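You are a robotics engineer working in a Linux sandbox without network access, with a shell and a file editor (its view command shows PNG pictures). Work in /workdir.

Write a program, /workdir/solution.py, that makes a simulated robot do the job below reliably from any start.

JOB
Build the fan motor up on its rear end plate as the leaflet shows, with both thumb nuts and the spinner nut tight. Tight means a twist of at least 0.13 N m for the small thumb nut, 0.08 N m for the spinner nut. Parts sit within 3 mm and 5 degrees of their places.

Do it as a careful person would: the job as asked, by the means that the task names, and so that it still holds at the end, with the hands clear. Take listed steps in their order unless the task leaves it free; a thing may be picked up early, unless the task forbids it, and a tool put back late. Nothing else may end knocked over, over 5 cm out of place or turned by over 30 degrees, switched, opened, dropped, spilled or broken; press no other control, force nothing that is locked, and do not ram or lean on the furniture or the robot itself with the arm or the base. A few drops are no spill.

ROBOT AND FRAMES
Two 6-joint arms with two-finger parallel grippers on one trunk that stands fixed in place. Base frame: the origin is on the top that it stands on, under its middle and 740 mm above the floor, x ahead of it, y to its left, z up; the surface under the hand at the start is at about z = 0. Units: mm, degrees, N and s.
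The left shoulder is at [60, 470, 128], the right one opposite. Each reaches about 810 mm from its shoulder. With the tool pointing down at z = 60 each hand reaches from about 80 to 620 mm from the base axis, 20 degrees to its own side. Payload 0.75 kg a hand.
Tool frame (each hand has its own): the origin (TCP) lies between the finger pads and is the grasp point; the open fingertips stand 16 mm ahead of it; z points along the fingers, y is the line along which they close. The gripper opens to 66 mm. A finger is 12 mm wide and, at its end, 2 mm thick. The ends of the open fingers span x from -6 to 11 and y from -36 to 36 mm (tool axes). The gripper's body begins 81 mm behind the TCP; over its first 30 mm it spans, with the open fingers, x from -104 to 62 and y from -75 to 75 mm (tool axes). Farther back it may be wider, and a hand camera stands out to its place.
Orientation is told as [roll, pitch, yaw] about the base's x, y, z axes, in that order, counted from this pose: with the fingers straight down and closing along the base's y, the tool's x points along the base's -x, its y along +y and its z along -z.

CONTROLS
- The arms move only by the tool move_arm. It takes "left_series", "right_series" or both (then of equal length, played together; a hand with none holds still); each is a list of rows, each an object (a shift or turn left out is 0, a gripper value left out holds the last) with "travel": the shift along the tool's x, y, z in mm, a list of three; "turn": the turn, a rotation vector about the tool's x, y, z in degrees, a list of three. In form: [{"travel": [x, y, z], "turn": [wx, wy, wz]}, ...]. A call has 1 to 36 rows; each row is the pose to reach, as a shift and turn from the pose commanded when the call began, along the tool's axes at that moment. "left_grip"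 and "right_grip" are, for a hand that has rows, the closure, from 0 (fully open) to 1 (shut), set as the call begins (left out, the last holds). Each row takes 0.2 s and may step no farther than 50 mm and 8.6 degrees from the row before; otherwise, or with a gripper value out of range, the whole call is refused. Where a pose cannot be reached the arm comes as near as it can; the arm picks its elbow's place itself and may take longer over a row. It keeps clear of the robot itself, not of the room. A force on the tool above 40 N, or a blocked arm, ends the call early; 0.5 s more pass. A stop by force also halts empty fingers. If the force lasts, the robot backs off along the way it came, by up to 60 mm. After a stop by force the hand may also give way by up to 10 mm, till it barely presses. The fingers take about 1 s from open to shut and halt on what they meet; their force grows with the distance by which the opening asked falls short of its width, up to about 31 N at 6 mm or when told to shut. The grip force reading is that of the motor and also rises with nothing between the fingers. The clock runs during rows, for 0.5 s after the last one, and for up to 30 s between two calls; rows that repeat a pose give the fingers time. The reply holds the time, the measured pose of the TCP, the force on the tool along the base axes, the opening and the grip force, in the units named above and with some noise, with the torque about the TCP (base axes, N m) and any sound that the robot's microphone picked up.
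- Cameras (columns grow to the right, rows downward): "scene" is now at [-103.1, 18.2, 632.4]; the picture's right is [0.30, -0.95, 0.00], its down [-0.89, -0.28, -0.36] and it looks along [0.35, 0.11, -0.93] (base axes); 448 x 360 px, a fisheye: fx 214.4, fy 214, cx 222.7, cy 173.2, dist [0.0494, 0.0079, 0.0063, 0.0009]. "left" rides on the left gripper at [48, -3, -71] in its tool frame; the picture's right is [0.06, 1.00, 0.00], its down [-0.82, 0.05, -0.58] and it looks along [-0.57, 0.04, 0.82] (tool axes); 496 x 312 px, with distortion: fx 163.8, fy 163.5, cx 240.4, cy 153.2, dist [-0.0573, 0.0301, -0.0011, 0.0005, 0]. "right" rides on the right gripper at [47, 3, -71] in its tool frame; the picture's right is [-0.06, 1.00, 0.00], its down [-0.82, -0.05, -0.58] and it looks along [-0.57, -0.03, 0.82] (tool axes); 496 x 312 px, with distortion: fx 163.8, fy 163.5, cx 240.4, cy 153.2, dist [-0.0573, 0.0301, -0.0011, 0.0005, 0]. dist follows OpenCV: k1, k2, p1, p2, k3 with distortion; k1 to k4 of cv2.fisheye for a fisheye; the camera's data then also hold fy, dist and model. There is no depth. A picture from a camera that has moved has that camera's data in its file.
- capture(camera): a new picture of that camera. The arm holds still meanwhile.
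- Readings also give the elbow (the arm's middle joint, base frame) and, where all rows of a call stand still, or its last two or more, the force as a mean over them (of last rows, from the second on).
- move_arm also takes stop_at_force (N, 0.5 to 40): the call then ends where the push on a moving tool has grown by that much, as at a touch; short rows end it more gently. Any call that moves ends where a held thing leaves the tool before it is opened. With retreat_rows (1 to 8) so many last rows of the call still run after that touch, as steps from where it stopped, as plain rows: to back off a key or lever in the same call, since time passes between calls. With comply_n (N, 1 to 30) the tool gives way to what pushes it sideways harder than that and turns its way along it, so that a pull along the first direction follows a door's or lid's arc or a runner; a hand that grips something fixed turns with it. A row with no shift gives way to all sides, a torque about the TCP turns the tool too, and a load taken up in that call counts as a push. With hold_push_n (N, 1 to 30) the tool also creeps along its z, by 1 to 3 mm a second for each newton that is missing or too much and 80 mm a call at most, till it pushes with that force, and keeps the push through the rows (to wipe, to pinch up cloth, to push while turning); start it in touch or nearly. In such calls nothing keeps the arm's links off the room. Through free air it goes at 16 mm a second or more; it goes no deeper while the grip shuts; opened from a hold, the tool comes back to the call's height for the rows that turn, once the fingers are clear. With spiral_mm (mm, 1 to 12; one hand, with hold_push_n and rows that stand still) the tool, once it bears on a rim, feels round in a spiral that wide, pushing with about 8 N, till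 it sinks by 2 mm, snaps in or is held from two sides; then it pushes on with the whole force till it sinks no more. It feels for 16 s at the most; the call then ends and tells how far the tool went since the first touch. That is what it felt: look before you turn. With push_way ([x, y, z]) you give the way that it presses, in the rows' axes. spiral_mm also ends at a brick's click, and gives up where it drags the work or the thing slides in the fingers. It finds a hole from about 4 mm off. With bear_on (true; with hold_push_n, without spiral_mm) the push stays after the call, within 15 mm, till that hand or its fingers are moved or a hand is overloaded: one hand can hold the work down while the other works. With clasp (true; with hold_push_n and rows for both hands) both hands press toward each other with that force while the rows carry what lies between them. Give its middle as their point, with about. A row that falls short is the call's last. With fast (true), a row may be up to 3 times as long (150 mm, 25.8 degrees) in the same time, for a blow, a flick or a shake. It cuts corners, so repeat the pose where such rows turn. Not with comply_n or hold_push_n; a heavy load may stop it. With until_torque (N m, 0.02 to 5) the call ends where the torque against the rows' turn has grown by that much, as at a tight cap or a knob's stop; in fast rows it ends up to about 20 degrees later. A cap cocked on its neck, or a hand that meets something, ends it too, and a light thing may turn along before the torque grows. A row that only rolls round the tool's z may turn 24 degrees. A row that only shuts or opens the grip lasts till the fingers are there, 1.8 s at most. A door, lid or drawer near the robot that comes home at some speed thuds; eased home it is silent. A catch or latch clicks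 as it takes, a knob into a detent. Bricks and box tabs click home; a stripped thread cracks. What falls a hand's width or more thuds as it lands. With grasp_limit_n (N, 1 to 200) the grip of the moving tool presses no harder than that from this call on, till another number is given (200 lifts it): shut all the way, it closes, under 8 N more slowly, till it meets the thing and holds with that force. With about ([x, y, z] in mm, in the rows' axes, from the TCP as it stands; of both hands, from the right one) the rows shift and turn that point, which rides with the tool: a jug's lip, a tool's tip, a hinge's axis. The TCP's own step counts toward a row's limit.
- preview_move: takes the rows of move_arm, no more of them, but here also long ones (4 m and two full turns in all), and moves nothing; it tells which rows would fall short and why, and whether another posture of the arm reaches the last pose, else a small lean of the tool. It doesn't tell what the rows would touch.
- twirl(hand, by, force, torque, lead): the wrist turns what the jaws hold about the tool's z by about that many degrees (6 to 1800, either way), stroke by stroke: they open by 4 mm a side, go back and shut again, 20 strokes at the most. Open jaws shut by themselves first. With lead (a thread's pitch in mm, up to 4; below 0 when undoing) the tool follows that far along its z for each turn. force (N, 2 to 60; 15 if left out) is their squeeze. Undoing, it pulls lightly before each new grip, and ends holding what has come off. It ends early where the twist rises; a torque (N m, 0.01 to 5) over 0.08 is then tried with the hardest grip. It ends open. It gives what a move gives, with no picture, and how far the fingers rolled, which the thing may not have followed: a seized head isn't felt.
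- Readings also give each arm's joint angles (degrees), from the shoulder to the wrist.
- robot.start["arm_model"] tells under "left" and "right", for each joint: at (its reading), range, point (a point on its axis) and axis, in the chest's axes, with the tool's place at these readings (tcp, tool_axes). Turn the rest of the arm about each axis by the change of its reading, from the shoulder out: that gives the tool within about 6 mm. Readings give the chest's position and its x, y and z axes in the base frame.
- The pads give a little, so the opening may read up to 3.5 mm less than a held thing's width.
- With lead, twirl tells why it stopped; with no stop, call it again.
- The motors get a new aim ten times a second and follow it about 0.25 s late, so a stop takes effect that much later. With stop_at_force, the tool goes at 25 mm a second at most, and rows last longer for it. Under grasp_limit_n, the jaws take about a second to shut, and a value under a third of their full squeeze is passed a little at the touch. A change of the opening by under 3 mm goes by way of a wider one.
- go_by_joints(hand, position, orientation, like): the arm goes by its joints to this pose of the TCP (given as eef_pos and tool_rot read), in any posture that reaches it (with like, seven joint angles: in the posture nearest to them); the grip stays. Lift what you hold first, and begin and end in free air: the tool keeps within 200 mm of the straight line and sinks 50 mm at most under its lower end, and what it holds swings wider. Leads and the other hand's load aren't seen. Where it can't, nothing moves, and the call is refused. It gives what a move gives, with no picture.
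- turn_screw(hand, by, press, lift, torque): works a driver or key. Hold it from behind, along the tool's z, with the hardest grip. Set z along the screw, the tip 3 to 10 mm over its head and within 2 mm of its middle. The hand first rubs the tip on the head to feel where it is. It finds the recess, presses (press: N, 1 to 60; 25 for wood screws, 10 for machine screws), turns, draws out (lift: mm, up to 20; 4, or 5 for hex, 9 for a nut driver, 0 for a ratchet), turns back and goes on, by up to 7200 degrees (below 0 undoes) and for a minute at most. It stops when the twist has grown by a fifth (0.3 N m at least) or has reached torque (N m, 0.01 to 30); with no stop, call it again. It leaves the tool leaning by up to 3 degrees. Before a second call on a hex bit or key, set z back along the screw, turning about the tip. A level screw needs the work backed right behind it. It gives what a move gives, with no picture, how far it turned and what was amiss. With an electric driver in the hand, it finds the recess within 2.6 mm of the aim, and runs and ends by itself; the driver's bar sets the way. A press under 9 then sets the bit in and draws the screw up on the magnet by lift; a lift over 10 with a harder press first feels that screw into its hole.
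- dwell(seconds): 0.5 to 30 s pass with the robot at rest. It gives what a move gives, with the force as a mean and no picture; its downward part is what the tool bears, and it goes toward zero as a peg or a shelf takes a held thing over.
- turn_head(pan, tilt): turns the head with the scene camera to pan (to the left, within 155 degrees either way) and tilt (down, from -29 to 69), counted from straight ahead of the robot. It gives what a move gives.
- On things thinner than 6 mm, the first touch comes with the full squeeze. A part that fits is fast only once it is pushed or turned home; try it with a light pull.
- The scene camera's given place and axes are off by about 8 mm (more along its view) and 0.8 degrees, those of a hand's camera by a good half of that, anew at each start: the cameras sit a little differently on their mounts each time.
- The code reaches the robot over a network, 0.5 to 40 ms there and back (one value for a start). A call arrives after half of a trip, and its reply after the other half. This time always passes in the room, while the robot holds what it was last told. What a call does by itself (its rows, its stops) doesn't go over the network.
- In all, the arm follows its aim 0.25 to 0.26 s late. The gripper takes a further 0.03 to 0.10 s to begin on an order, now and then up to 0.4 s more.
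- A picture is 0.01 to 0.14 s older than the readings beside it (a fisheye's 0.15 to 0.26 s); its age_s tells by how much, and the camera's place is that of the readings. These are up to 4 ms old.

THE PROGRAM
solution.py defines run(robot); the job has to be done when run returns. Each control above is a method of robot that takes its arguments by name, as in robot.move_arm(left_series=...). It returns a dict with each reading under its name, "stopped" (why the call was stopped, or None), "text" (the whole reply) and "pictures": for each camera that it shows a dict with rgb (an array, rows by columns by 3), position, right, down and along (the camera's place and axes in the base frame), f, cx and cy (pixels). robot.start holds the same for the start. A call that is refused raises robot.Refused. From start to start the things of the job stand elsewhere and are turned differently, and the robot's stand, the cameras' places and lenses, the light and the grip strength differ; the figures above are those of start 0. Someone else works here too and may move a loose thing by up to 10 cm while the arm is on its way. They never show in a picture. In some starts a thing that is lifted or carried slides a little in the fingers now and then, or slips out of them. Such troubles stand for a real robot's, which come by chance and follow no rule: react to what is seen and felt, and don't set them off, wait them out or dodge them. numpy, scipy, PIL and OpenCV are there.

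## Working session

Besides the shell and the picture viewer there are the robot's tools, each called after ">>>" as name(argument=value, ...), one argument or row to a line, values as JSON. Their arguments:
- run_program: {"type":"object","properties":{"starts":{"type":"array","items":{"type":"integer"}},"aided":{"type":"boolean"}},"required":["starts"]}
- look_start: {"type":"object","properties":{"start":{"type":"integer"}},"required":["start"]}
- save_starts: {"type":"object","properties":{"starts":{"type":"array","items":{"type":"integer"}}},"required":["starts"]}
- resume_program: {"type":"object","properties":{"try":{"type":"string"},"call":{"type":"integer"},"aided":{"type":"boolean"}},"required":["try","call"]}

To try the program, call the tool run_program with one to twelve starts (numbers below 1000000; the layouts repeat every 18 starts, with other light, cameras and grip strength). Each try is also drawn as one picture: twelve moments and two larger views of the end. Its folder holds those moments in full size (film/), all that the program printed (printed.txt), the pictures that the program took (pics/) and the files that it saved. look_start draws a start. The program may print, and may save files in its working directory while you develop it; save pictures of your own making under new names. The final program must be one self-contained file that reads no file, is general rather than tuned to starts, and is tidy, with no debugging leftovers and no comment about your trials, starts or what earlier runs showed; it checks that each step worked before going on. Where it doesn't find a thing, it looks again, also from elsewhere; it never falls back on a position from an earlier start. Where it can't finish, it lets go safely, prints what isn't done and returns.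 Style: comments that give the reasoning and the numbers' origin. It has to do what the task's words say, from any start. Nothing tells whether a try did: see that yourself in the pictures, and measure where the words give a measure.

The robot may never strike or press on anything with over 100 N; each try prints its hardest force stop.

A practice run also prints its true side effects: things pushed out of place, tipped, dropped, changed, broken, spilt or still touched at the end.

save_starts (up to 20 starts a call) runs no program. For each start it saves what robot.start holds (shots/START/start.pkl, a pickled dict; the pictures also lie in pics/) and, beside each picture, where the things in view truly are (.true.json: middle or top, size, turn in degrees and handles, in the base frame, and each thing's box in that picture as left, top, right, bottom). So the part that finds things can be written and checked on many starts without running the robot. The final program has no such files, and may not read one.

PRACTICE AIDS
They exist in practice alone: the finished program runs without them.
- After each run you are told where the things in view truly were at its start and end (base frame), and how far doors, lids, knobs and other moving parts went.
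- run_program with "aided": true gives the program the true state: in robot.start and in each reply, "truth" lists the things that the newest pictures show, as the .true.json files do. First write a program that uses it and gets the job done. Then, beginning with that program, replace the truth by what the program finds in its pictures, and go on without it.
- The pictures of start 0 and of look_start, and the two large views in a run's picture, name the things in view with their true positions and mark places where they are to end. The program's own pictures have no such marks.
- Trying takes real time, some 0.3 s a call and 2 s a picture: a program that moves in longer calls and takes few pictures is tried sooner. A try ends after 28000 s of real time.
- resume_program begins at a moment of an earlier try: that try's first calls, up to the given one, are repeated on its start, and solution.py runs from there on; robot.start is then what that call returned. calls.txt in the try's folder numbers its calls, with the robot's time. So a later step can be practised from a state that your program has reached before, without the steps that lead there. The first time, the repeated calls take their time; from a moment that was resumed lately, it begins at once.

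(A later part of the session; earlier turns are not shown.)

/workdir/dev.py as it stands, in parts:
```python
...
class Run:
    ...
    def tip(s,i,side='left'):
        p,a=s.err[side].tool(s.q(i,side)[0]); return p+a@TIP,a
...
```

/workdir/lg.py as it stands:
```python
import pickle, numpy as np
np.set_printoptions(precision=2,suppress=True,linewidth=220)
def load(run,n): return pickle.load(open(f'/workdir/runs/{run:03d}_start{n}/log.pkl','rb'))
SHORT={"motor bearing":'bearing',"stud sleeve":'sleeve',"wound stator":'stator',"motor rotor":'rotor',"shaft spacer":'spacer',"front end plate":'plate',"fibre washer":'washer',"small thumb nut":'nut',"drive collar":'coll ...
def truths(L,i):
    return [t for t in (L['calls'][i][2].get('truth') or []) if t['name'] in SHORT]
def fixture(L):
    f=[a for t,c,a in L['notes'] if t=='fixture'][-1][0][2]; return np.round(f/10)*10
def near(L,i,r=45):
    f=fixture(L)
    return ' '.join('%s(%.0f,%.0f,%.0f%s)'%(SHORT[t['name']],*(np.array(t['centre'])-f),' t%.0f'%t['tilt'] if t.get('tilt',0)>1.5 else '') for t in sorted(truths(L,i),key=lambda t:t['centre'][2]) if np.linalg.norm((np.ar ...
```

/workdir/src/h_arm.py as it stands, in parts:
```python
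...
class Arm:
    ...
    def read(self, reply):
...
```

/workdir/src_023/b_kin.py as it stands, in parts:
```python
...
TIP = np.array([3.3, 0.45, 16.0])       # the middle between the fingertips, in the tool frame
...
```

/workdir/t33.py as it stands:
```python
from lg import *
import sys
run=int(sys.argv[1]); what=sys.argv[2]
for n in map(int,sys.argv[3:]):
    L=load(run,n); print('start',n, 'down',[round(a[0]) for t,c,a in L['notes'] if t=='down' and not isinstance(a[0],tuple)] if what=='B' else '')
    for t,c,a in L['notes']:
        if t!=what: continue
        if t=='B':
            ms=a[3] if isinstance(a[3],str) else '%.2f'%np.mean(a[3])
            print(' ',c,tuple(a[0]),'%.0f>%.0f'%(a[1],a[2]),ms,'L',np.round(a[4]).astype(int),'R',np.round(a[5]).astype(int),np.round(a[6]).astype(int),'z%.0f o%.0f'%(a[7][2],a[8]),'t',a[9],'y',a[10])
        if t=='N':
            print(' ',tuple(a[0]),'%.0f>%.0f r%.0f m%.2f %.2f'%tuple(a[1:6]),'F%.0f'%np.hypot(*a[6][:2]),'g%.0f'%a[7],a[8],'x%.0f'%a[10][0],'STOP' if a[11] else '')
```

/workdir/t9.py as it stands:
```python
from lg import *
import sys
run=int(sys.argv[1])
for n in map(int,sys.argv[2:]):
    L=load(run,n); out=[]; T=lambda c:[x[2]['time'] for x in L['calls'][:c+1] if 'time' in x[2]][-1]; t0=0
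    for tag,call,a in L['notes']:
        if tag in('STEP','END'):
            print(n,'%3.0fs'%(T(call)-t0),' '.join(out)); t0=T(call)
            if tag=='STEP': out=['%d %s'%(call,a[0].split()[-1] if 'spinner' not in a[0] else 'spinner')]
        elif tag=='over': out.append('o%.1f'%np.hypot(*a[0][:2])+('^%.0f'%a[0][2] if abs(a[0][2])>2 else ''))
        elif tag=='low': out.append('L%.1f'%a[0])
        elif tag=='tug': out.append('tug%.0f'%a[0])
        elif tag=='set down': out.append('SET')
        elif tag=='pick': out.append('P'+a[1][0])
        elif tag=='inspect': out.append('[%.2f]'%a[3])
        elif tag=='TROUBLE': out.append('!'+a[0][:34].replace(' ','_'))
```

```bash
cd /workdir; python t33.py 28 N 1 2 3 4 13 17 | sed 's/\[//g; s/\]//g; s/, / /g'; grep -h " N " runs/028_start*/log.txt | grep -o "stopped.*" | sort | uniq -c | sort -rn | head -4
```

```text
start 1 down 
  (2.5 1.0 0.06 0 200) 16>8 r14 m-0.07 -0.13 F1 g30 15.7 15.7 15.7 x0 STOP
  (2.5 1.0 0.08 0 200) 8>0 r26 m-0.04 0.13 F2 g31 16.1 16.1 15.7 x-0 
  (2.5 1.0 0.1 0 200) 0>-4 r25 m-0.09 0.14 F3 g31 15.9 15.9 15.9 x-1 
  (2.5 1.0 0.115 0 200) -4>-6 r25 m-0.03 0.13 F2 g31 16.1 16.1 16.0 x-0 
  (2.5 1.0 0.13 0 200) -6>-10 r25 m-0.05 0.13 F1 g32 15.5 15.5 16.0 x-0 
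  (2.5 1.0 0.145 0 200) -10>-12 r26 m-0.04 0.12 F1 g31 16.0 16.0 16.1 x-0 
  (2.5 1.0 0.16 0 200) -12>-16 r25 m-0.06 0.15 F1 g31 16.0 16.0 16.2 x0 
  (2.5 3 0.15 0 26) 16>6 r25 m-0.05 0.12 F2 g24 16.0 16.0 16.1 x0 
  (2.5 3 0.15 0 26) 4>2 r25 m-0.02 0.19 F3 g23 16.0 16.0 16.1 x-0 
  (2.5 3 0.15 0 26) 2>0 r25 m-0.06 0.12 F2 g24 15.8 15.8 16.1 x0 
  (6.5 3 0.15 0 26) 0>-6 r23 m-0.06 -0.17 F1 g21 15.8 15.8 14.7 x2 STOP
  (7.5 3 0.15 7 26) -6>-10 r13 m0.11 -0.15 F14 g25 15.1 15.1 14.7 x2 STOP
  (8.5 3 0.15 13 26) -10>-12 r26 m0.15 0.07 F25 g23 15.1 15.1 15.4 x-1 
  (8.5 3 0.15 18 26) -12>-12 r26 m0.17 0.13 F30 g24 15.8 15.8 15.9 x-9 
  (2.5 3 0.2 0 200) -12>-14 r25 m-0.06 0.24 F2 g31 15.7 15.7 15.6 x-0 
  (8 3 0.2 13 200) -14>-18 r25 m0.10 0.19 F24 g31 15.4 15.4 15.2 x0 
start 2 down 
  (2.5 1.0 0.06 0 200) 12>8 r12 m-0.06 -0.14 F2 g25 16.3 16.3 15.8 x-0 STOP
  (2.5 1.0 0.08 0 200) 8>-16 r25 m-0.08 0.09 F5 g24 16.0 16.0 16.0 x-0 
  (2.5 1.0 0.1 0 200) -16>-16 r12 m-0.06 -0.16 F6 g24 15.9 15.9 16.0 x0 STOP
  (2.5 1.0 0.115 0 200) -16>-40 r25 m-0.05 0.12 F2 g24 15.9 15.9 15.8 x-1 
  (2.5 1.0 0.13 0 200) -40>-64 r25 m-0.02 0.18 F6 g24 16.2 16.2 16.2 x1 
  (2.5 1.0 0.145 0 200) -64>-66 r25 m-0.07 0.21 F2 g24 15.8 15.8 15.9 x2 
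  (2.5 1.0 0.16 0 200) -66>-88 r25 m-0.03 0.10 F3 g24 15.9 15.9 15.9 x-1 
  (2.5 3 0.15 0 26) 14>-8 r25 m-0.02 0.11 F4 g24 16.1 16.1 16.1 x2 
  (2.5 3 0.15 0 26) -10>-10 r25 m0.03 0.16 F0 g24 15.9 15.9 16.1 x0 
  (2.5 3 0.15 0 26) -10>-12 r25 m-0.04 0.12 F1 g24 15.9 15.9 15.9 x-0 
  (6.5 3 0.15 0 26) -12>-12 r12 m-0.01 -0.20 F2 g24 15.6 15.6 15.1 x2 STOP
  (7.5 3 0.15 7 26) -12>-14 r26 m0.02 0.20 F16 g24 15.4 15.4 15.8 x-2 
  (8.5 3 0.15 13 26) -14>-24 r24 m0.09 -0.06 F25 g24 15.1 15.5 15.6 x-2 STOP
  (8.5 3 0.15 18 26) -24>-26 r26 m0.27 0.09 F36 g24 14.7 14.8 16.1 x-4 
  (2.5 3 0.2 0 200) -26>-26 r25 m-0.07 0.17 F3 g24 16.0 16.0 16.1 x0 
  (8 3 0.2 13 200) -26>-30 r26 m0.16 0.13 F28 g24 15.5 15.5 15.5 x-1 
start 3 down 
  (2.5 1.0 0.06 0 200) 12>10 r2 m-0.02 -0.01 F1 g33 15.9 15.9 15.9 x0 STOP
  (2.5 1.0 0.08 0 200) 10>4 r6 m-0.07 0.04 F2 g33 15.8 15.8 15.5 x0 STOP
  (2.5 1.0 0.1 0 200) 4>-0 r5 m-0.02 -0.04 F3 g32 15.6 15.6 15.6 x-0 STOP
  (2.5 1.0 0.115 0 200) -0>-2 r8 m-0.08 -0.02 F2 g33 15.2 15.2 15.8 x0 STOP
  (2.5 1.0 0.13 0 200) -2>-4 r10 m-0.05 0.01 F0 g33 16.0 16.0 15.9 x0 STOP
  (2.5 1.0 0.145 0 200) -4>-8 r16 m-0.08 0.02 F2 g33 15.7 15.7 15.7 x1 STOP
  (2.5 1.0 0.16 0 200) -8>-12 r25 m0.02 0.16 F2 g33 16.1 16.1 16.2 x-1 
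  (2.5 3 0.15 0 26) 8>4 r25 m-0.07 0.10 F2 g22 16.1 16.1 15.7 x-1 
  (2.5 3 0.15 0 26) 4>0 r25 m-0.05 0.14 F2 g24 15.9 15.9 15.9 x-0 
  (2.5 3 0.15 0 26) 0>-2 r25 m-0.03 0.10 F2 g25 15.8 15.8 15.8 x0 
  (6.5 3 0.15 0 26) -2>-8 r26 m0.03 0.19 F2 g22 15.7 15.7 14.5 x2 
  (7.5 3 0.15 7 26) -8>-12 r4 m0.05 -0.13 F13 g22 15.3 15.3 15.3 x2 STOP
  (8.5 3 0.15 13 26) -12>-14 r3 m0.00 -0.20 F19 g22 14.8 14.8 14.7 x1 STOP
  (8.5 3 0.15 18 26) -12>-16 r3 m0.10 -0.27 F32 g24 14.7 15.0 15.1 x1 STOP
  (2.5 3 0.2 0 200) -14>-16 r26 m-0.08 0.14 F3 g33 15.7 15.7 15.8 x-1 
  (8 3 0.2 13 200) -16>-16 r26 m0.11 0.06 F21 g33 15.2 15.2 15.9 x-4 
start 4 down 
  (2.5 1.0 0.06 0 200) 12>10 r1 m-0.07 -0.13 F1 g30 15.9 15.9 15.9 x0 STOP
  (2.5 1.0 0.08 0 200) 10>8 r3 m-0.01 -0.06 F5 g30 15.7 15.7 15.7 x0 STOP
  (2.5 1.0 0.1 0 200) 8>-18 r25 m-0.05 0.15 F1 g30 15.9 15.9 15.9 x-1 
  (2.5 1.0 0.115 0 200) -18>-22 r25 m-0.06 0.13 F2 g30 15.9 15.9 15.6 x-1 
  (2.5 1.0 0.13 0 200) -22>-22 r25 m-0.05 0.12 F2 g30 15.6 15.6 15.5 x0 
  (2.5 1.0 0.145 0 200) -22>-26 r25 m-0.07 0.11 F2 g31 15.7 15.7 15.6 x-1 
  (2.5 1.0 0.16 0 200) -26>-26 r25 m-0.02 0.14 F4 g30 15.9 15.9 15.8 x-1 
  (2.5 3 0.15 0 26) 10>4 r26 m-0.09 0.14 F2 g21 16.1 16.1 16.1 x0 
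  (2.5 3 0.15 0 26) 4>2 r25 m-0.05 0.12 F3 g23 16.0 16.0 16.0 x-0 
  (2.5 3 0.15 0 26) 2>2 r25 m-0.08 0.10 F1 g24 15.7 15.7 15.7 x-0 
  (6.5 3 0.15 0 26) 2>0 r20 m-0.08 -0.14 F3 g21 15.3 15.3 14.8 x3 STOP
  (7.5 3 0.15 7 26) 0>-10 r26 m0.07 0.12 F16 g25 15.7 15.7 15.8 x-1 
  (8.5 3 0.15 13 26) -10>-12 r26 m0.08 0.05 F24 g26 15.9 15.9 16.1 x-5 
  (8.5 3 0.15 18 26) -10>-12 r26 m0.11 0.00 F31 g29 15.2 15.1 16.1 x-6 
  (2.5 3 0.2 0 200) -12>-12 r25 m-0.08 0.16 F1 g30 15.9 15.9 15.6 x0 
  (8 3 0.2 13 200) -12>-12 r26 m0.07 0.10 F24 g30 15.6 15.6 16.0 x-4 
start 13 down 
  (2.5 1.0 0.06 0 200) 12>6 r6 m-0.03 -0.03 F2 g33 15.6 15.6 15.6 x-0 STOP
  (2.5 1.0 0.08 0 200) 6>2 r7 m-0.07 -0.14 F6 g33 15.7 15.7 15.7 x-1 STOP
  (2.5 1.0 0.1 0 200) 2>-2 r11 m-0.02 -0.06 F1 g33 15.9 15.9 15.7 x1 STOP
  (2.5 1.0 0.115 0 200) -2>-6 r25 m-0.06 0.00 F5 g33 15.7 15.7 15.6 x-0 STOP
  (2.5 1.0 0.13 0 200) -6>-10 r25 m-0.05 0.16 F5 g34 15.6 15.6 15.5 x1 
  (2.5 1.0 0.145 0 200) -10>-12 r25 m-0.03 0.22 F3 g33 15.9 15.9 15.6 x0 
  (2.5 1.0 0.16 0 200) -12>-14 r25 m-0.06 0.16 F5 g32 15.8 15.8 15.9 x1 
  (2.5 3 0.15 0 26) 14>4 r26 m-0.09 0.07 F2 g25 15.9 15.9 15.9 x-0 
  (2.5 3 0.15 0 26) 4>4 r25 m-0.06 0.16 F2 g23 16.3 16.3 16.1 x-1 
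  (2.5 3 0.15 0 26) 4>2 r26 m-0.08 0.16 F2 g25 16.0 16.0 15.9 x-0 
  (6.5 3 0.15 0 26) 2>2 r25 m-0.06 0.13 F1 g26 16.2 16.2 16.1 x-1 
  (7.5 3 0.15 7 26) 2>-2 r26 m0.07 0.15 F13 g33 15.5 15.5 14.9 x1 
  (8.5 3 0.15 13 26) -2>-10 r26 m0.14 0.22 F23 g22 15.4 15.4 15.1 x0 
  (8.5 3 0.15 18 26) -10>-20 r25 m0.12 0.19 F31 g25 15.3 15.3 15.7 x-2 
  (2.5 3 0.2 0 200) -22>-22 r25 m-0.04 0.10 F3 g33 15.7 15.7 15.8 x0 
  (8 3 0.2 13 200) -22>-22 r5 m0.18 -0.23 F26 g33 15.0 15.0 14.8 x2 STOP
start 17 down 
  (2.5 1.0 0.06 0 200) 12>10 r5 m-0.04 -0.15 F2 g22 16.1 16.1 16.1 x-1 STOP
  (2.5 1.0 0.08 0 200) 10>2 r26 m-0.11 0.14 F3 g22 16.3 16.3 16.3 x-1 
  (2.5 1.0 0.1 0 200) 2>-0 r25 m-0.04 0.14 F3 g22 15.9 15.9 15.7 x1 
  (2.5 1.0 0.115 0 200) -0>-2 r25 m-0.01 0.15 F2 g22 16.2 16.2 15.8 x-1 
  (2.5 1.0 0.13 0 200) -2>-6 r25 m-0.04 0.19 F3 g22 15.9 15.9 15.9 x-0 
  (2.5 1.0 0.145 0 200) -6>-8 r25 m-0.02 0.09 F4 g22 16.3 16.3 15.8 x0 
  (2.5 1.0 0.16 0 200) -8>-8 r26 m-0.08 0.12 F1 g22 16.1 16.1 16.1 x-0 
  (2.5 3 0.15 0 26) 10>4 r25 m-0.05 0.08 F1 g22 16.5 16.5 15.9 x-0 
  (2.5 3 0.15 0 26) 4>2 r25 m-0.04 0.09 F1 g22 16.1 16.1 15.4 x1 
  (2.5 3 0.15 0 26) 2>0 r25 m-0.05 0.07 F3 g22 16.0 16.0 15.7 x0 
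  (6.5 3 0.15 0 26) 0>-0 r26 m-0.04 0.12 F0 g22 15.6 15.6 14.0 x3 
  (7.5 3 0.15 7 26) -0>-6 r25 m0.09 0.23 F13 g22 15.5 15.4 14.9 x1 
  (8.5 3 0.15 13 26) -6>-12 r20 m0.12 -0.03 F21 g22 15.0 14.9 14.5 x1 STOP
  (8.5 3 0.15 18 26) -12>-12 r26 m0.12 0.01 F30 g22 15.2 15.2 16.1 x-4 
  (2.5 3 0.2 0 200) -12>-14 r25 m-0.05 0.13 F1 g22 15.8 15.8 15.9 x-0 
  (8 3 0.2 13 200) -14>-16 r26 m0.08 0.30 F24 g22 14.9 14.9 14.4 x2 
      6 stopped in row 8 (left hand): the torque grew by the amount asked; the commanded pose is now the measured one
      4 stopped in row 3 (left hand): the torque grew by the amount asked; the commanded pose is now the measured one
      3 stopped in row 4 (left hand): the torque grew by the amount asked; the commanded pose is now the measured one
      2 stopped in row 9 (left hand): the torque grew by the amount asked; the commanded pose is now the measured one
```

```bash
cd /workdir
cat > t34.py <<'E'
from lg import *
import sys
for n in (2,3,4,17):
    L=load(28,n); out=[]; last=None
    c0=[c for t,c,a in L['notes'] if t=='down' and not isinstance(a[0],tuple)][0]
    for i,c in enumerate(L['calls']):
        if i<c0: continue
        tr={t['name']:t for t in c[2].get('truth') or []}
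        z=tuple(tr[k]['centre'][2] if k in tr else None for k in('fan impeller','drive collar','spinner nut','motor rotor'))
        if z!=last: out.append((i,z)); last=z
    print(n,out)
for n in (2,4,13):
    L=load(28,n)
    for t,c,a in L['notes']:
        if t=='N' and a[0][0]==2.5:
            tr=[(x['centre'][2],x.get('tilt',0),x['yaw']) for x in L['calls'][c][2]['truth'] if x['name'] in('fibre washer','front end plate')]
            print(n,'%.0f>%.0f'%(a[1],a[2]),'F',a[6],'Fend',L['calls'][c][2]['left_force'],'z %.1f %.1f'%(-a[9][2],-a[10][2]),tr)
    print([a for t,c,a in L['notes'] if t=='said'][:8])
E
python t34.py | cut -c1-700
```

```text
2 [(1295, (130.0, 114.0, 158.0, 84.0)), (1296, (130.0, 114.0, 158.0, 85.0)), (1299, (130.0, 114.0, 157.0, 85.0)), (1307, (130.0, 114.0, 156.0, 85.0)), (1318, (130.0, 114.0, 155.0, 85.0)), (1333, (130.0, 114.0, 155.0, 84.0)), (1334, (130.0, 114.0, 155.0, 85.0)), (1337, (130.0, 114.0, 154.0, 85.0)), (1338, (130.0, 114.0, 155.0, 85.0)), (1339, (130.0, 114.0, 154.0, 85.0)), (1340, (130.0, 114.0, 155.0, 85.0)), (1341, (130.0, 114.0, 154.0, 84.0)), (1346, (130.0, 114.0, 154.0, 85.0)), (1349, (129.0, 114.0, 154.0, 84.0)), (1350, (129.0, 113.0, 154.0, 84.0)), (1354, (128.0, 113.0, 154.0, 85.0)), (1358, (128.0, 113.0, 154.0, 84.0)), (1363, (128.0, 113.0, 154.0, 85.0)), (1366, (128.0, 112.0, 154.0, 85
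3 [(1233, (130.0, 114.0, 158.0, 85.0)), (1241, (130.0, 114.0, 157.0, 85.0)), (1247, (130.0, 114.0, 156.0, 85.0)), (1256, (130.0, 114.0, 155.0, 85.0)), (1274, (130.0, 114.0, 155.0, 84.0)), (1275, (130.0, 114.0, 154.0, 84.0)), (1279, (130.0, 114.0, 154.0, 85.0)), (1282, (130.0, 114.0, 154.0, 84.0)), (1283, (129.0, 114.0, 154.0, 84.0)), (1287, (129.0, 114.0, 154.0, 85.0)), (1288, (130.0, 114.0, 154.0, 85.0)), (1291, (129.0, 114.0, 154.0, 84.0)), (1292, (129.0, 113.0, 154.0, 84.0)), (1294, (128.0, 113.0, 154.0, 84.0)), (1296, (128.0, 113.0, 154.0, 85.0)), (1299, (128.0, 112.0, 154.0, 85.0)), (1301, (127.0, 112.0, 154.0, 84.0)), (1302, (127.0, 111.0, 154.0, 84.0)), (1305, (126.0, 111.0, 154.0, 84
4 [(1230, (130.0, 114.0, 158.0, 85.0)), (1232, (130.0, 114.0, 157.0, 85.0)), (1233, (130.0, 114.0, 158.0, 85.0)), (1235, (130.0, 114.0, 157.0, 85.0)), (1238, (130.0, 114.0, 156.0, 85.0)), (1242, (130.0, 114.0, 155.0, 85.0)), (1243, (130.0, 114.0, 156.0, 85.0)), (1248, (130.0, 114.0, 155.0, 84.0)), (1249, (130.0, 114.0, 155.0, 85.0)), (1251, (130.0, 114.0, 154.0, 85.0)), (1254, (130.0, 114.0, 153.0, 85.0)), (1276, (130.0, 114.0, 153.0, 84.0)), (1281, (130.0, 114.0, 153.0, 85.0)), (1284, (130.0, 114.0, 153.0, 84.0)), (1285, (129.0, 114.0, 153.0, 84.0)), (1289, (129.0, 114.0, 153.0, 85.0)), (1290, (130.0, 114.0, 153.0, 85.0)), (1293, (130.0, 114.0, 153.0, 84.0)), (1294, (129.0, 114.0, 153.0, 84
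17 [(1208, (130.0, 114.0, 158.0, 85.0)), (1214, (130.0, 114.0, 157.0, 85.0)), (1217, (130.0, 114.0, 156.0, 85.0)), (1218, (130.0, 114.0, 157.0, 85.0)), (1220, (130.0, 114.0, 156.0, 85.0)), (1225, (130.0, 114.0, 155.0, 85.0)), (1229, (130.0, 114.0, 154.0, 85.0)), (1236, (130.0, 114.0, 153.0, 85.0)), (1255, (130.0, 114.0, 153.0, 84.0)), (1260, (130.0, 114.0, 153.0, 85.0)), (1266, (129.0, 114.0, 153.0, 84.0)), (1268, (129.0, 113.0, 153.0, 84.0)), (1271, (129.0, 114.0, 153.0, 85.0)), (1272, (130.0, 114.0, 153.0, 85.0)), (1275, (130.0, 114.0, 153.0, 84.0)), (1280, (130.0, 114.0, 153.0, 85.0)), (1310, (130.0, None, 153.0, 85.0)), (1323, (130.0, None, 154.0, 85.0)), (1324, (130.0, None, 153.0, 85.0
2 12>8 F [0.5, 1.5, 3.4] Fend [-2.6, 5.9, -4.5] z 2.2 1.3 [(86.0, 0, 90.0), (88.0, 0, -135.0), (88.0, 0, -138.0)]
2 8>-16 F [3.3, -3.2, 6.5] Fend [-3.7, 6.8, -0.1] z -1.4 -1.4 [(86.0, 0, 90.0), (88.0, 0, -136.0), (88.0, 0, -139.0)]
2 -16>-16 F [-2.3, 5.0, 0.7] Fend [-2.4, 3.8, -3.5] z 0.5 -0.2 [(86.0, 0, 90.0), (88.0, 0, -136.0), (88.0, 0, -139.0)]
2 -16>-40 F [-1.3, 1.8, 5.1] Fend [-1.3, 2.3, 2.4] z -1.4 -1.5 [(86.0, 0, 90.0), (88.0, 0, -132.0), (88.0, 0, -140.0)]
2 -40>-64 F [-1.0, 6.0, 0.2] Fend [-1.6, 4.3, 1.2] z -1.4 -1.6 [(86.0, 0, 90.0), (88.0, 0, -132.0), (88.0, 0, -140.0)]
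2 -64>-66 F [-0.6, 1.6, 2.0] Fend [-1.8, 4.8, 0.8] z -0.7 -1.2 [(86.0, 0, 90.0), (88.0, 0, -132.0), (88.0, 0, -141.0)]
2 -66>-88 F [2.7, -2.1, 6.3] Fend [3.7, -4.1, 6.6] z -1.3 -1.7 [(86.0, 0, 90.0), (88.0, 0, -132.0), (88.0, 0, -142.0)]
2 14>-8 F [-1.7, 3.9, 1.2] Fend [1.8, 0.1, 3.8] z -1.4 -1.6 [(86.0, 0, 90.0), (88.0, 0, -133.0)]
2 -10>-10 F [0.4, 0.1, 2.1] Fend [0.1, -1.0, 4.8] z -0.3 -0.4 [(86.0, 0, 90.0), (88.0, 0, -133.0)]
2 -10>-12 F [0.6, 0.3, 3.4] Fend [-0.2, 0.5, 4.1] z 1.1 0.7 [(86.0, 0, 90.0), (88.0, 0, -134.0)]
2 -26>-26 F [1.9, -2.1, 6.5] Fend [-1.6, 2.7, 2.7] z 1.1 0.1 [(86.0, 0, 90.0), (88.0, 0, -134.0)]
[]
4 12>10 F [0.5, -1.2, 5.7] Fend [0.3, 0.3, 0.6] z -1.2 -1.3 [(86.0, 0, 90.0), (88.0, 0, -135.0), (88.0, 0, -139.0)]
4 10>8 F [-1.9, 4.8, 1.0] Fend [-0.6, -0.7, -0.5] z 0.2 -0.4 [(86.0, 0, 90.0), (88.0, 0, -135.0), (88.0, 0, -140.0)]
4 8>-18 F [0.9, -0.2, 2.3] Fend [-1.4, 1.2, 0.0] z -2.1 -1.9 [(86.0, 0, 90.0), (88.0, 0, -135.0), (88.0, 0, -141.0)]
4 -18>-22 F [-0.7, 1.6, 2.9] Fend [2.3, -3.2, 6.3] z 0.4 -0.4 [(86.0, 0, 90.0), (88.0, 0, -135.0), (88.0, 0, -141.0)]
4 -22>-22 F [2.0, -0.5, 4.6] Fend [0.8, 0.0, 4.4] z -0.9 -1.2 [(86.0, 0, 90.0), (88.0, 0, -135.0), (88.0, 0, -142.0)]
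4 -22>-26 F [2.3, 0.2, 5.5] Fend [3.5, -3.1, 6.6] z 0.5 -1.9 [(86.0, 0, 90.0), (88.0, 0, -135.0), (88.0, 0, -142.0)]
4 -26>-26 F [2.8, -2.6, 7.3] Fend [-1.1, 1.6, -0.3] z 0.2 -1.4 [(86.0, 0, 90.0), (88.0, 0, -135.0), (88.0, 0, -142.0)]
4 10>4 F [1.4, -1.2, 8.5] Fend [0.7, -0.4, 5.3] z 0.1 -0.4 [(86.0, 0, 90.0), (88.0, 0, -136.0)]
4 4>2 F [0.7, -2.5, 4.9] Fend [-0.2, 2.0, 1.9] z 0.6 0.1 [(86.0, 0, 90.0), (88.0, 0, -136.0)]
4 2>2 F [0.7, -0.2, 4.3] Fend [0.6, -1.0, 2.9] z -0.0 -1.9 [(86.0, 0, 90.0), (88.0, 0, -136.0)]
4 -12>-12 F [0.5, 0.4, 4.9] Fend [-2.0, 2.4, 2.6] z 0.4 -0.1 [(86.0, 0, 90.0), (88.0, 0, -137.0)]
[]
13 12>6 F [1.4, 1.5, 3.9] Fend [-1.0, 1.6, -1.1] z 1.4 1.0 [(86.0, 0, -90.0), (88.0, 0, 40.0), (88.0, 0, -136.0)]
13 6>2 F [3.2, -5.1, 7.3] Fend [-0.5, 2.8, -0.1] z 0.6 -0.6 [(86.0, 0, -90.0), (88.0, 0, 40.0), (88.0, 0, -136.0)]
13 2>-2 F [1.2, -0.7, 4.3] Fend [-1.1, 1.3, -1.2] z -0.6 -2.6 [(86.0, 0, -90.0), (88.0, 0, 40.0), (88.0, 0, -137.0)]
13 -2>-6 F [3.1, -4.3, 6.2] Fend [-0.7, 3.6, -0.6] z 0.5 -0.5 [(86.0, 0, -90.0), (88.0, 0, 40.0), (88.0, 0, -138.0)]
13 -6>-10 F [-1.7, 5.0, 0.2] Fend [-0.8, 1.6, 1.4] z -1.0 -2.7 [(86.0, 0, -90.0), (88.0, 0, 40.0), (88.0, 0, -140.0)]
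13 -10>-12 F [2.3, -1.9, 5.7] Fend [-0.7, 2.1, 0.1] z 0.9 -0.1 [(86.0, 0, -90.0), (88.0, 0, 40.0), (88.0, 0, -140.0)]
13 -12>-14 F [2.7, -3.8, 5.5] Fend [-1.1, 5.5, 0.1] z 1.7 -0.1 [(86.0, 0, -90.0), (88.0, 0, 40.0), (88.0, 0, -141.0)]
13 14>4 F [1.6, -0.9, 8.4] Fend [0.7, 0.1, 3.3] z 0.4 -0.5 [(86.0, 0, -90.0), (88.0, 0, 39.0)]
13 4>4 F [1.8, -1.4, 5.4] Fend [0.4, -1.0, 1.7] z -0.6 -1.9 [(86.0, 0, -90.0), (88.0, 0, 38.0)]
13 4>2 F [0.6, 1.9, 1.5] Fend [-0.4, -0.2, 2.7] z 0.9 -0.9 [(86.0, 0, -90.0), (88.0, 0, 38.0)]
13 -22>-22 F [0.5, 3.2, 2.0] Fend [0.3, -0.7, 3.3] z -0.2 -1.2 [(86.0, 0, -90.0), (88.0, 0, 36.0)]
[]
```

```bash
cd /workdir; cat > t35.py <<'E'
exec(open('/workdir/dev.py').read())
for n in (1,2,3,4,13,17):
    R=Run(28,n); out=[]
    for t,c,a in R.notes:
        if t=='N' and a[0][3] in(7,13):
            row=[]
            for i in (c-1,c):
                r=R.calls[i][2]; tip,ax=R.tip(i); F=np.array(r['left_force']); 
                x=a[10][0] if i==c else a[9][0]
                nut=ax@(TIP-[a[0][0]+x,0,0]); M=r['left_moment'][2]
                row.append('%.2f/%.2f F%s'%(M,M+np.cross(-nut,F)[2]/1000,(F@ax).round().astype(int)))
            print(n,a[0][3],'%.0f>%.0f'%(a[1],a[2]),*row,'STOP' if a[11] else '')
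E
python t35.py
```

```text
1 7 -6>-10 0.11/0.08 F[12  6  2] -0.15/-0.15 F[-1  0 -2] STOP
1 13 -10>-12 0.15/0.09 F[23 10  0] 0.07/0.06 F[20  0  0] 
1 13 -14>-18 0.10/0.04 F[22 10 -3] 0.19/0.18 F[24  0 -2] 
2 7 -12>-14 0.02/-0.02 F[14  8  0] 0.20/0.20 F[ 9  0 -2] 
2 13 -14>-24 0.09/0.02 F[22 12  1] -0.06/-0.06 F[-1 -1 -2] STOP
2 13 -26>-30 0.16/0.10 F[25 13  0] 0.13/0.12 F[26  0 -1] 
3 7 -8>-12 0.05/0.03 F[12  3  2] -0.13/-0.14 F[0 1 0] STOP
3 13 -12>-14 0.00/-0.04 F[18  6 -4] -0.20/-0.21 F[-1  1 -1] STOP
3 13 -16>-16 0.11/0.07 F[20  7 -5] 0.06/0.05 F[17 -2 -1] 
4 7 0>-10 0.07/0.04 F[15  6  0] 0.12/0.11 F[13  1 -3] 
4 13 -10>-12 0.08/0.02 F[22 10 -2] 0.05/0.04 F[13 -2 -2] 
4 13 -12>-12 0.07/0.01 F[22 10 -3] 0.10/0.09 F[12  0 -4] 
13 7 2>-2 0.07/0.03 F[11  7  2] 0.15/0.14 F[12  2 -2] 
13 13 -2>-10 0.14/0.06 F[20 13 -2] 0.22/0.19 F[21  4 -4] 
13 13 -22>-22 0.18/0.10 F[22 15  0] -0.23/-0.23 F[ 0 -1  0] STOP
17 7 -0>-6 0.09/0.07 F[13  5  1] 0.23/0.22 F[16  0 -2] 
17 13 -6>-12 0.12/0.07 F[20  8 -1] -0.03/-0.02 F[-2 -1 -2] STOP
17 13 -14>-16 0.08/0.02 F[22 10 -1] 0.30/0.29 F[24 -1 -3] 
```

```bash
cd /workdir; grep -hE "inspect (thumb|spinner)" runs/028_start*/log.txt runs/026_start*/log.txt | cut -d' ' -f4- | cut -c1-70; python t9.py 28 1 2 3 4 13 17 | grep -E "!|L[0-9]+\.[0-9] o.*L.*o|washer|nut|spinner" | cut -c1-200
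```

```text
thumb nut [ 1.19  0.13 -0.2 ] 0.92 0.74 0.84 0.86
thumb nut [-0.03  1.04  0.54] 0.98 0.59 0.58 2.16
spinner nut [-0.24 -1.95  2.27] 1.21 0.61 0.61 6.70
thumb nut [0.87 0.71 1.51] 1.02 0.77 0.82 0.69
thumb nut [-0.38  1.01  0.6 ] 0.85 0.67 0.86 2.73
spinner nut [-0.4   0.84  0.79] 1.07 0.64 0.61 2.57
thumb nut [0.99 0.78 1.66] 0.75 0.76 0.73 0.72
thumb nut [-1.2   0.93  2.91] 0.51 0.62 0.68 2.37
spinner nut [0.35 1.   1.46] 0.88 0.62 0.75 5.02
thumb nut [ 0.94 -0.08 -0.37] 0.48 0.72 0.81 2.61
thumb nut [0.06 0.63 0.69] 0.38 0.68 0.76 2.09
spinner nut [-0.27  1.55  0.81] 1.48 0.53 0.64 5.33
thumb nut [0.99 0.19 0.71] 1.05 0.78 0.87 1.56
thumb nut [0.58 0.87 0.76] 1.17 0.71 0.83 1.41
spinner nut [0.65 0.52 1.67] 0.94 0.52 0.57 5.20
thumb nut [0.29 0.56 2.53] 1.09 0.76 0.81 0.78
thumb nut [-0.36  0.25  0.93] 0.64 0.62 0.67 1.23
spinner nut [-0.17  0.58 -0.13] 0.75 0.57 0.69 3.69
thumb nut [0.26 0.01 0.93] 0.86 0.68 0.86 1.44
thumb nut [ 0.1   0.17 -0.31] 0.73 0.69 0.79 1.37
spinner nut [-2.43 -1.31  1.96] 0.32 0.59 0.50 6.00
thumb nut [0.33 0.36 0.89] 0.56 0.68 0.69 2.66
thumb nut [ 0.14  0.96 -0.09] 0.68 0.64 0.70 0.65
spinner nut [0.18 1.13 2.46] 1.39 0.63 0.60 3.38
thumb nut [ 0.83  0.49 -0.44] 1.11 0.68 0.79 3.28
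thumb nut [-0.47  2.45  6.71] 0.88 0.57 0.55 3.41
spinner nut [1.14 0.89 1.18] 1.34 0.61 0.78 3.70
thumb nut [0.63 0.41 0.75] 0.81 0.76 0.79 1.13
thumb nut [-0.02  1.83  3.81] 0.81 0.67 0.74 1.77
spinner nut [-0.88 -2.2   2.15] 0.63 0.62 0.57 4.45
thumb nut [ 0.3  -0.13  0.65] 0.90 0.70 0.75 3.10
thumb nut [-0.86  0.59  2.85] 0.15 0.59 0.58 2.64
spinner nut [-1.71 -1.36  1.24] 0.83 0.59 0.54 5.64
1  39s 613 washer Pl o0.6 L-0.4 [0.75]
1  51s 645 washer Pl o0.2 L8.2 o1.0 L-0.6 [0.53]
1 345s 687 nut Pl o0.6 L-0.5 tug1 [0.74]
1 392s 875 nut Pr SET Pl o0.5 L-0.7 tug1 [0.59]
1 384s 1247 spinner Pl o0.3 L-0.3 tug1 [0.61]
2  41s 90 bearing Pl o0.4 L2.6 o0.6 L3.7 o0.5 L2.5 [0.71]
2  29s 631 washer Pl o0.4 L1.7 [0.70]
2  42s 656 washer Pl o0.4 L9.0 o0.3 L1.8 [0.54]
2 379s 693 nut Pr SET Pl o0.3 L-1.3 tug0 [0.72]
2 378s 905 nut Pr SET Pl o0.5 L-1.2 tug2 [0.68]
2 374s 1254 spinner Pl o0.8 L-0.6 tug1 [0.53]
3 102s 90 bearing Pl !stopped_in_row_6_(left_hand):_the_ !the_bearing_has_slipped_out_of_the Pl o1.4 L3.6 o0.4 L1.0 [0.79]
3  90s 207 sleeve Pl !a_sleeve_was_not_where_it_had_been Pl o0.6 L0.7 [0.48]
3 149s 530 plate Pl SET Pl !stopped_in_row_9_(left_hand):_the_ !the_front_end_plate_has_slipped_ou Pl o0.1 L27.1 o0.2 L0.2 [0.75]
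3  48s 634 washer Pl o0.1 L9.7 o0.4 L9.3 o0.2 L-0.3 [0.76]
3  46s 674 washer Pl o0.3 L9.5 o0.7 L-0.0 [0.60]
3 292s 711 nut Pl o0.4 L-0.6 tug2 [0.78]
3 378s 890 nut Pr SET !the_thumb_nut_has_slipped_out_of_t Pl o0.3 L-1.2 tug1 [0.71]
3 371s 1191 spinner Pl o0.6 L-0.8 tug1 [0.52]
4 108s 90 bearing Pl !a_front_end_plate_was_not_where_it Pl o0.4 L2.9 o0.1 L2.7 o0.4 L2.9 o0.7 L2.6 [0.67]
4  35s 557 washer Pl o0.7 L1.0 [0.63]
4  42s 588 washer Pl o0.4 L7.4 o1.0 L2.1 [0.43]
4 381s 623 nut Pr SET Pl o0.9 L-0.3 tug1 [0.76]
4 394s 840 nut Pr SET Pl o0.6 L-0.7 tug1 [0.62]
4 404s 1190 spinner Pl o0.5 L-0.3 tug1 [0.57]
13  59s 90 bearing Pl o0.5 L3.5 o0.4 L3.1 o0.0 L3.9 o0.6 L3.9 o0.2 L0.4 [0.77]
13  93s 255 stator Pl !a_stator_was_not_where_it_had_been Pl o0.3 L-0.7 [0.64]
13  37s 611 washer Pl o0.5 L-1.1 [0.74]
13  36s 643 washer Pl o0.6 L-0.2 [0.54]
13 335s 671 nut Pl o0.5 L0.1 tug0 [0.77]
13 356s 860 nut Pr SET Pl o0.6 L-0.3 tug1 [0.67]
13 430s 1168 spinner Pr SET Pl o0.7 L0.2 tug1 [0.64]
17  68s 157 sleeve Pl o0.3 L66.3 o0.7 L66.1 o0.6 L-2.5 [0.70]
17  59s 217 sleeve Pl o0.7 L65.4 o0.7 L65.6 o0.5 L-1.7 [0.49]
17  64s 547 plate Pl o0.3 L26.3 o0.6 L14.2 o0.7 L-0.2 [0.65]
17  46s 601 washer Pl o0.6 L9.1 o0.5 L-1.0 [0.68]
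17  44s 641 washer Pl o0.6 L9.1 o0.6 L0.2 [0.55]
17 328s 677 nut Pl o1.0 L-1.2 tug1 [0.76]
17 347s 858 nut Pl o1.4 L-1.2 tug1 [0.62]
17 402s 1164 spinner Pl o0.7 L-1.6 tug2 [0.62]
```

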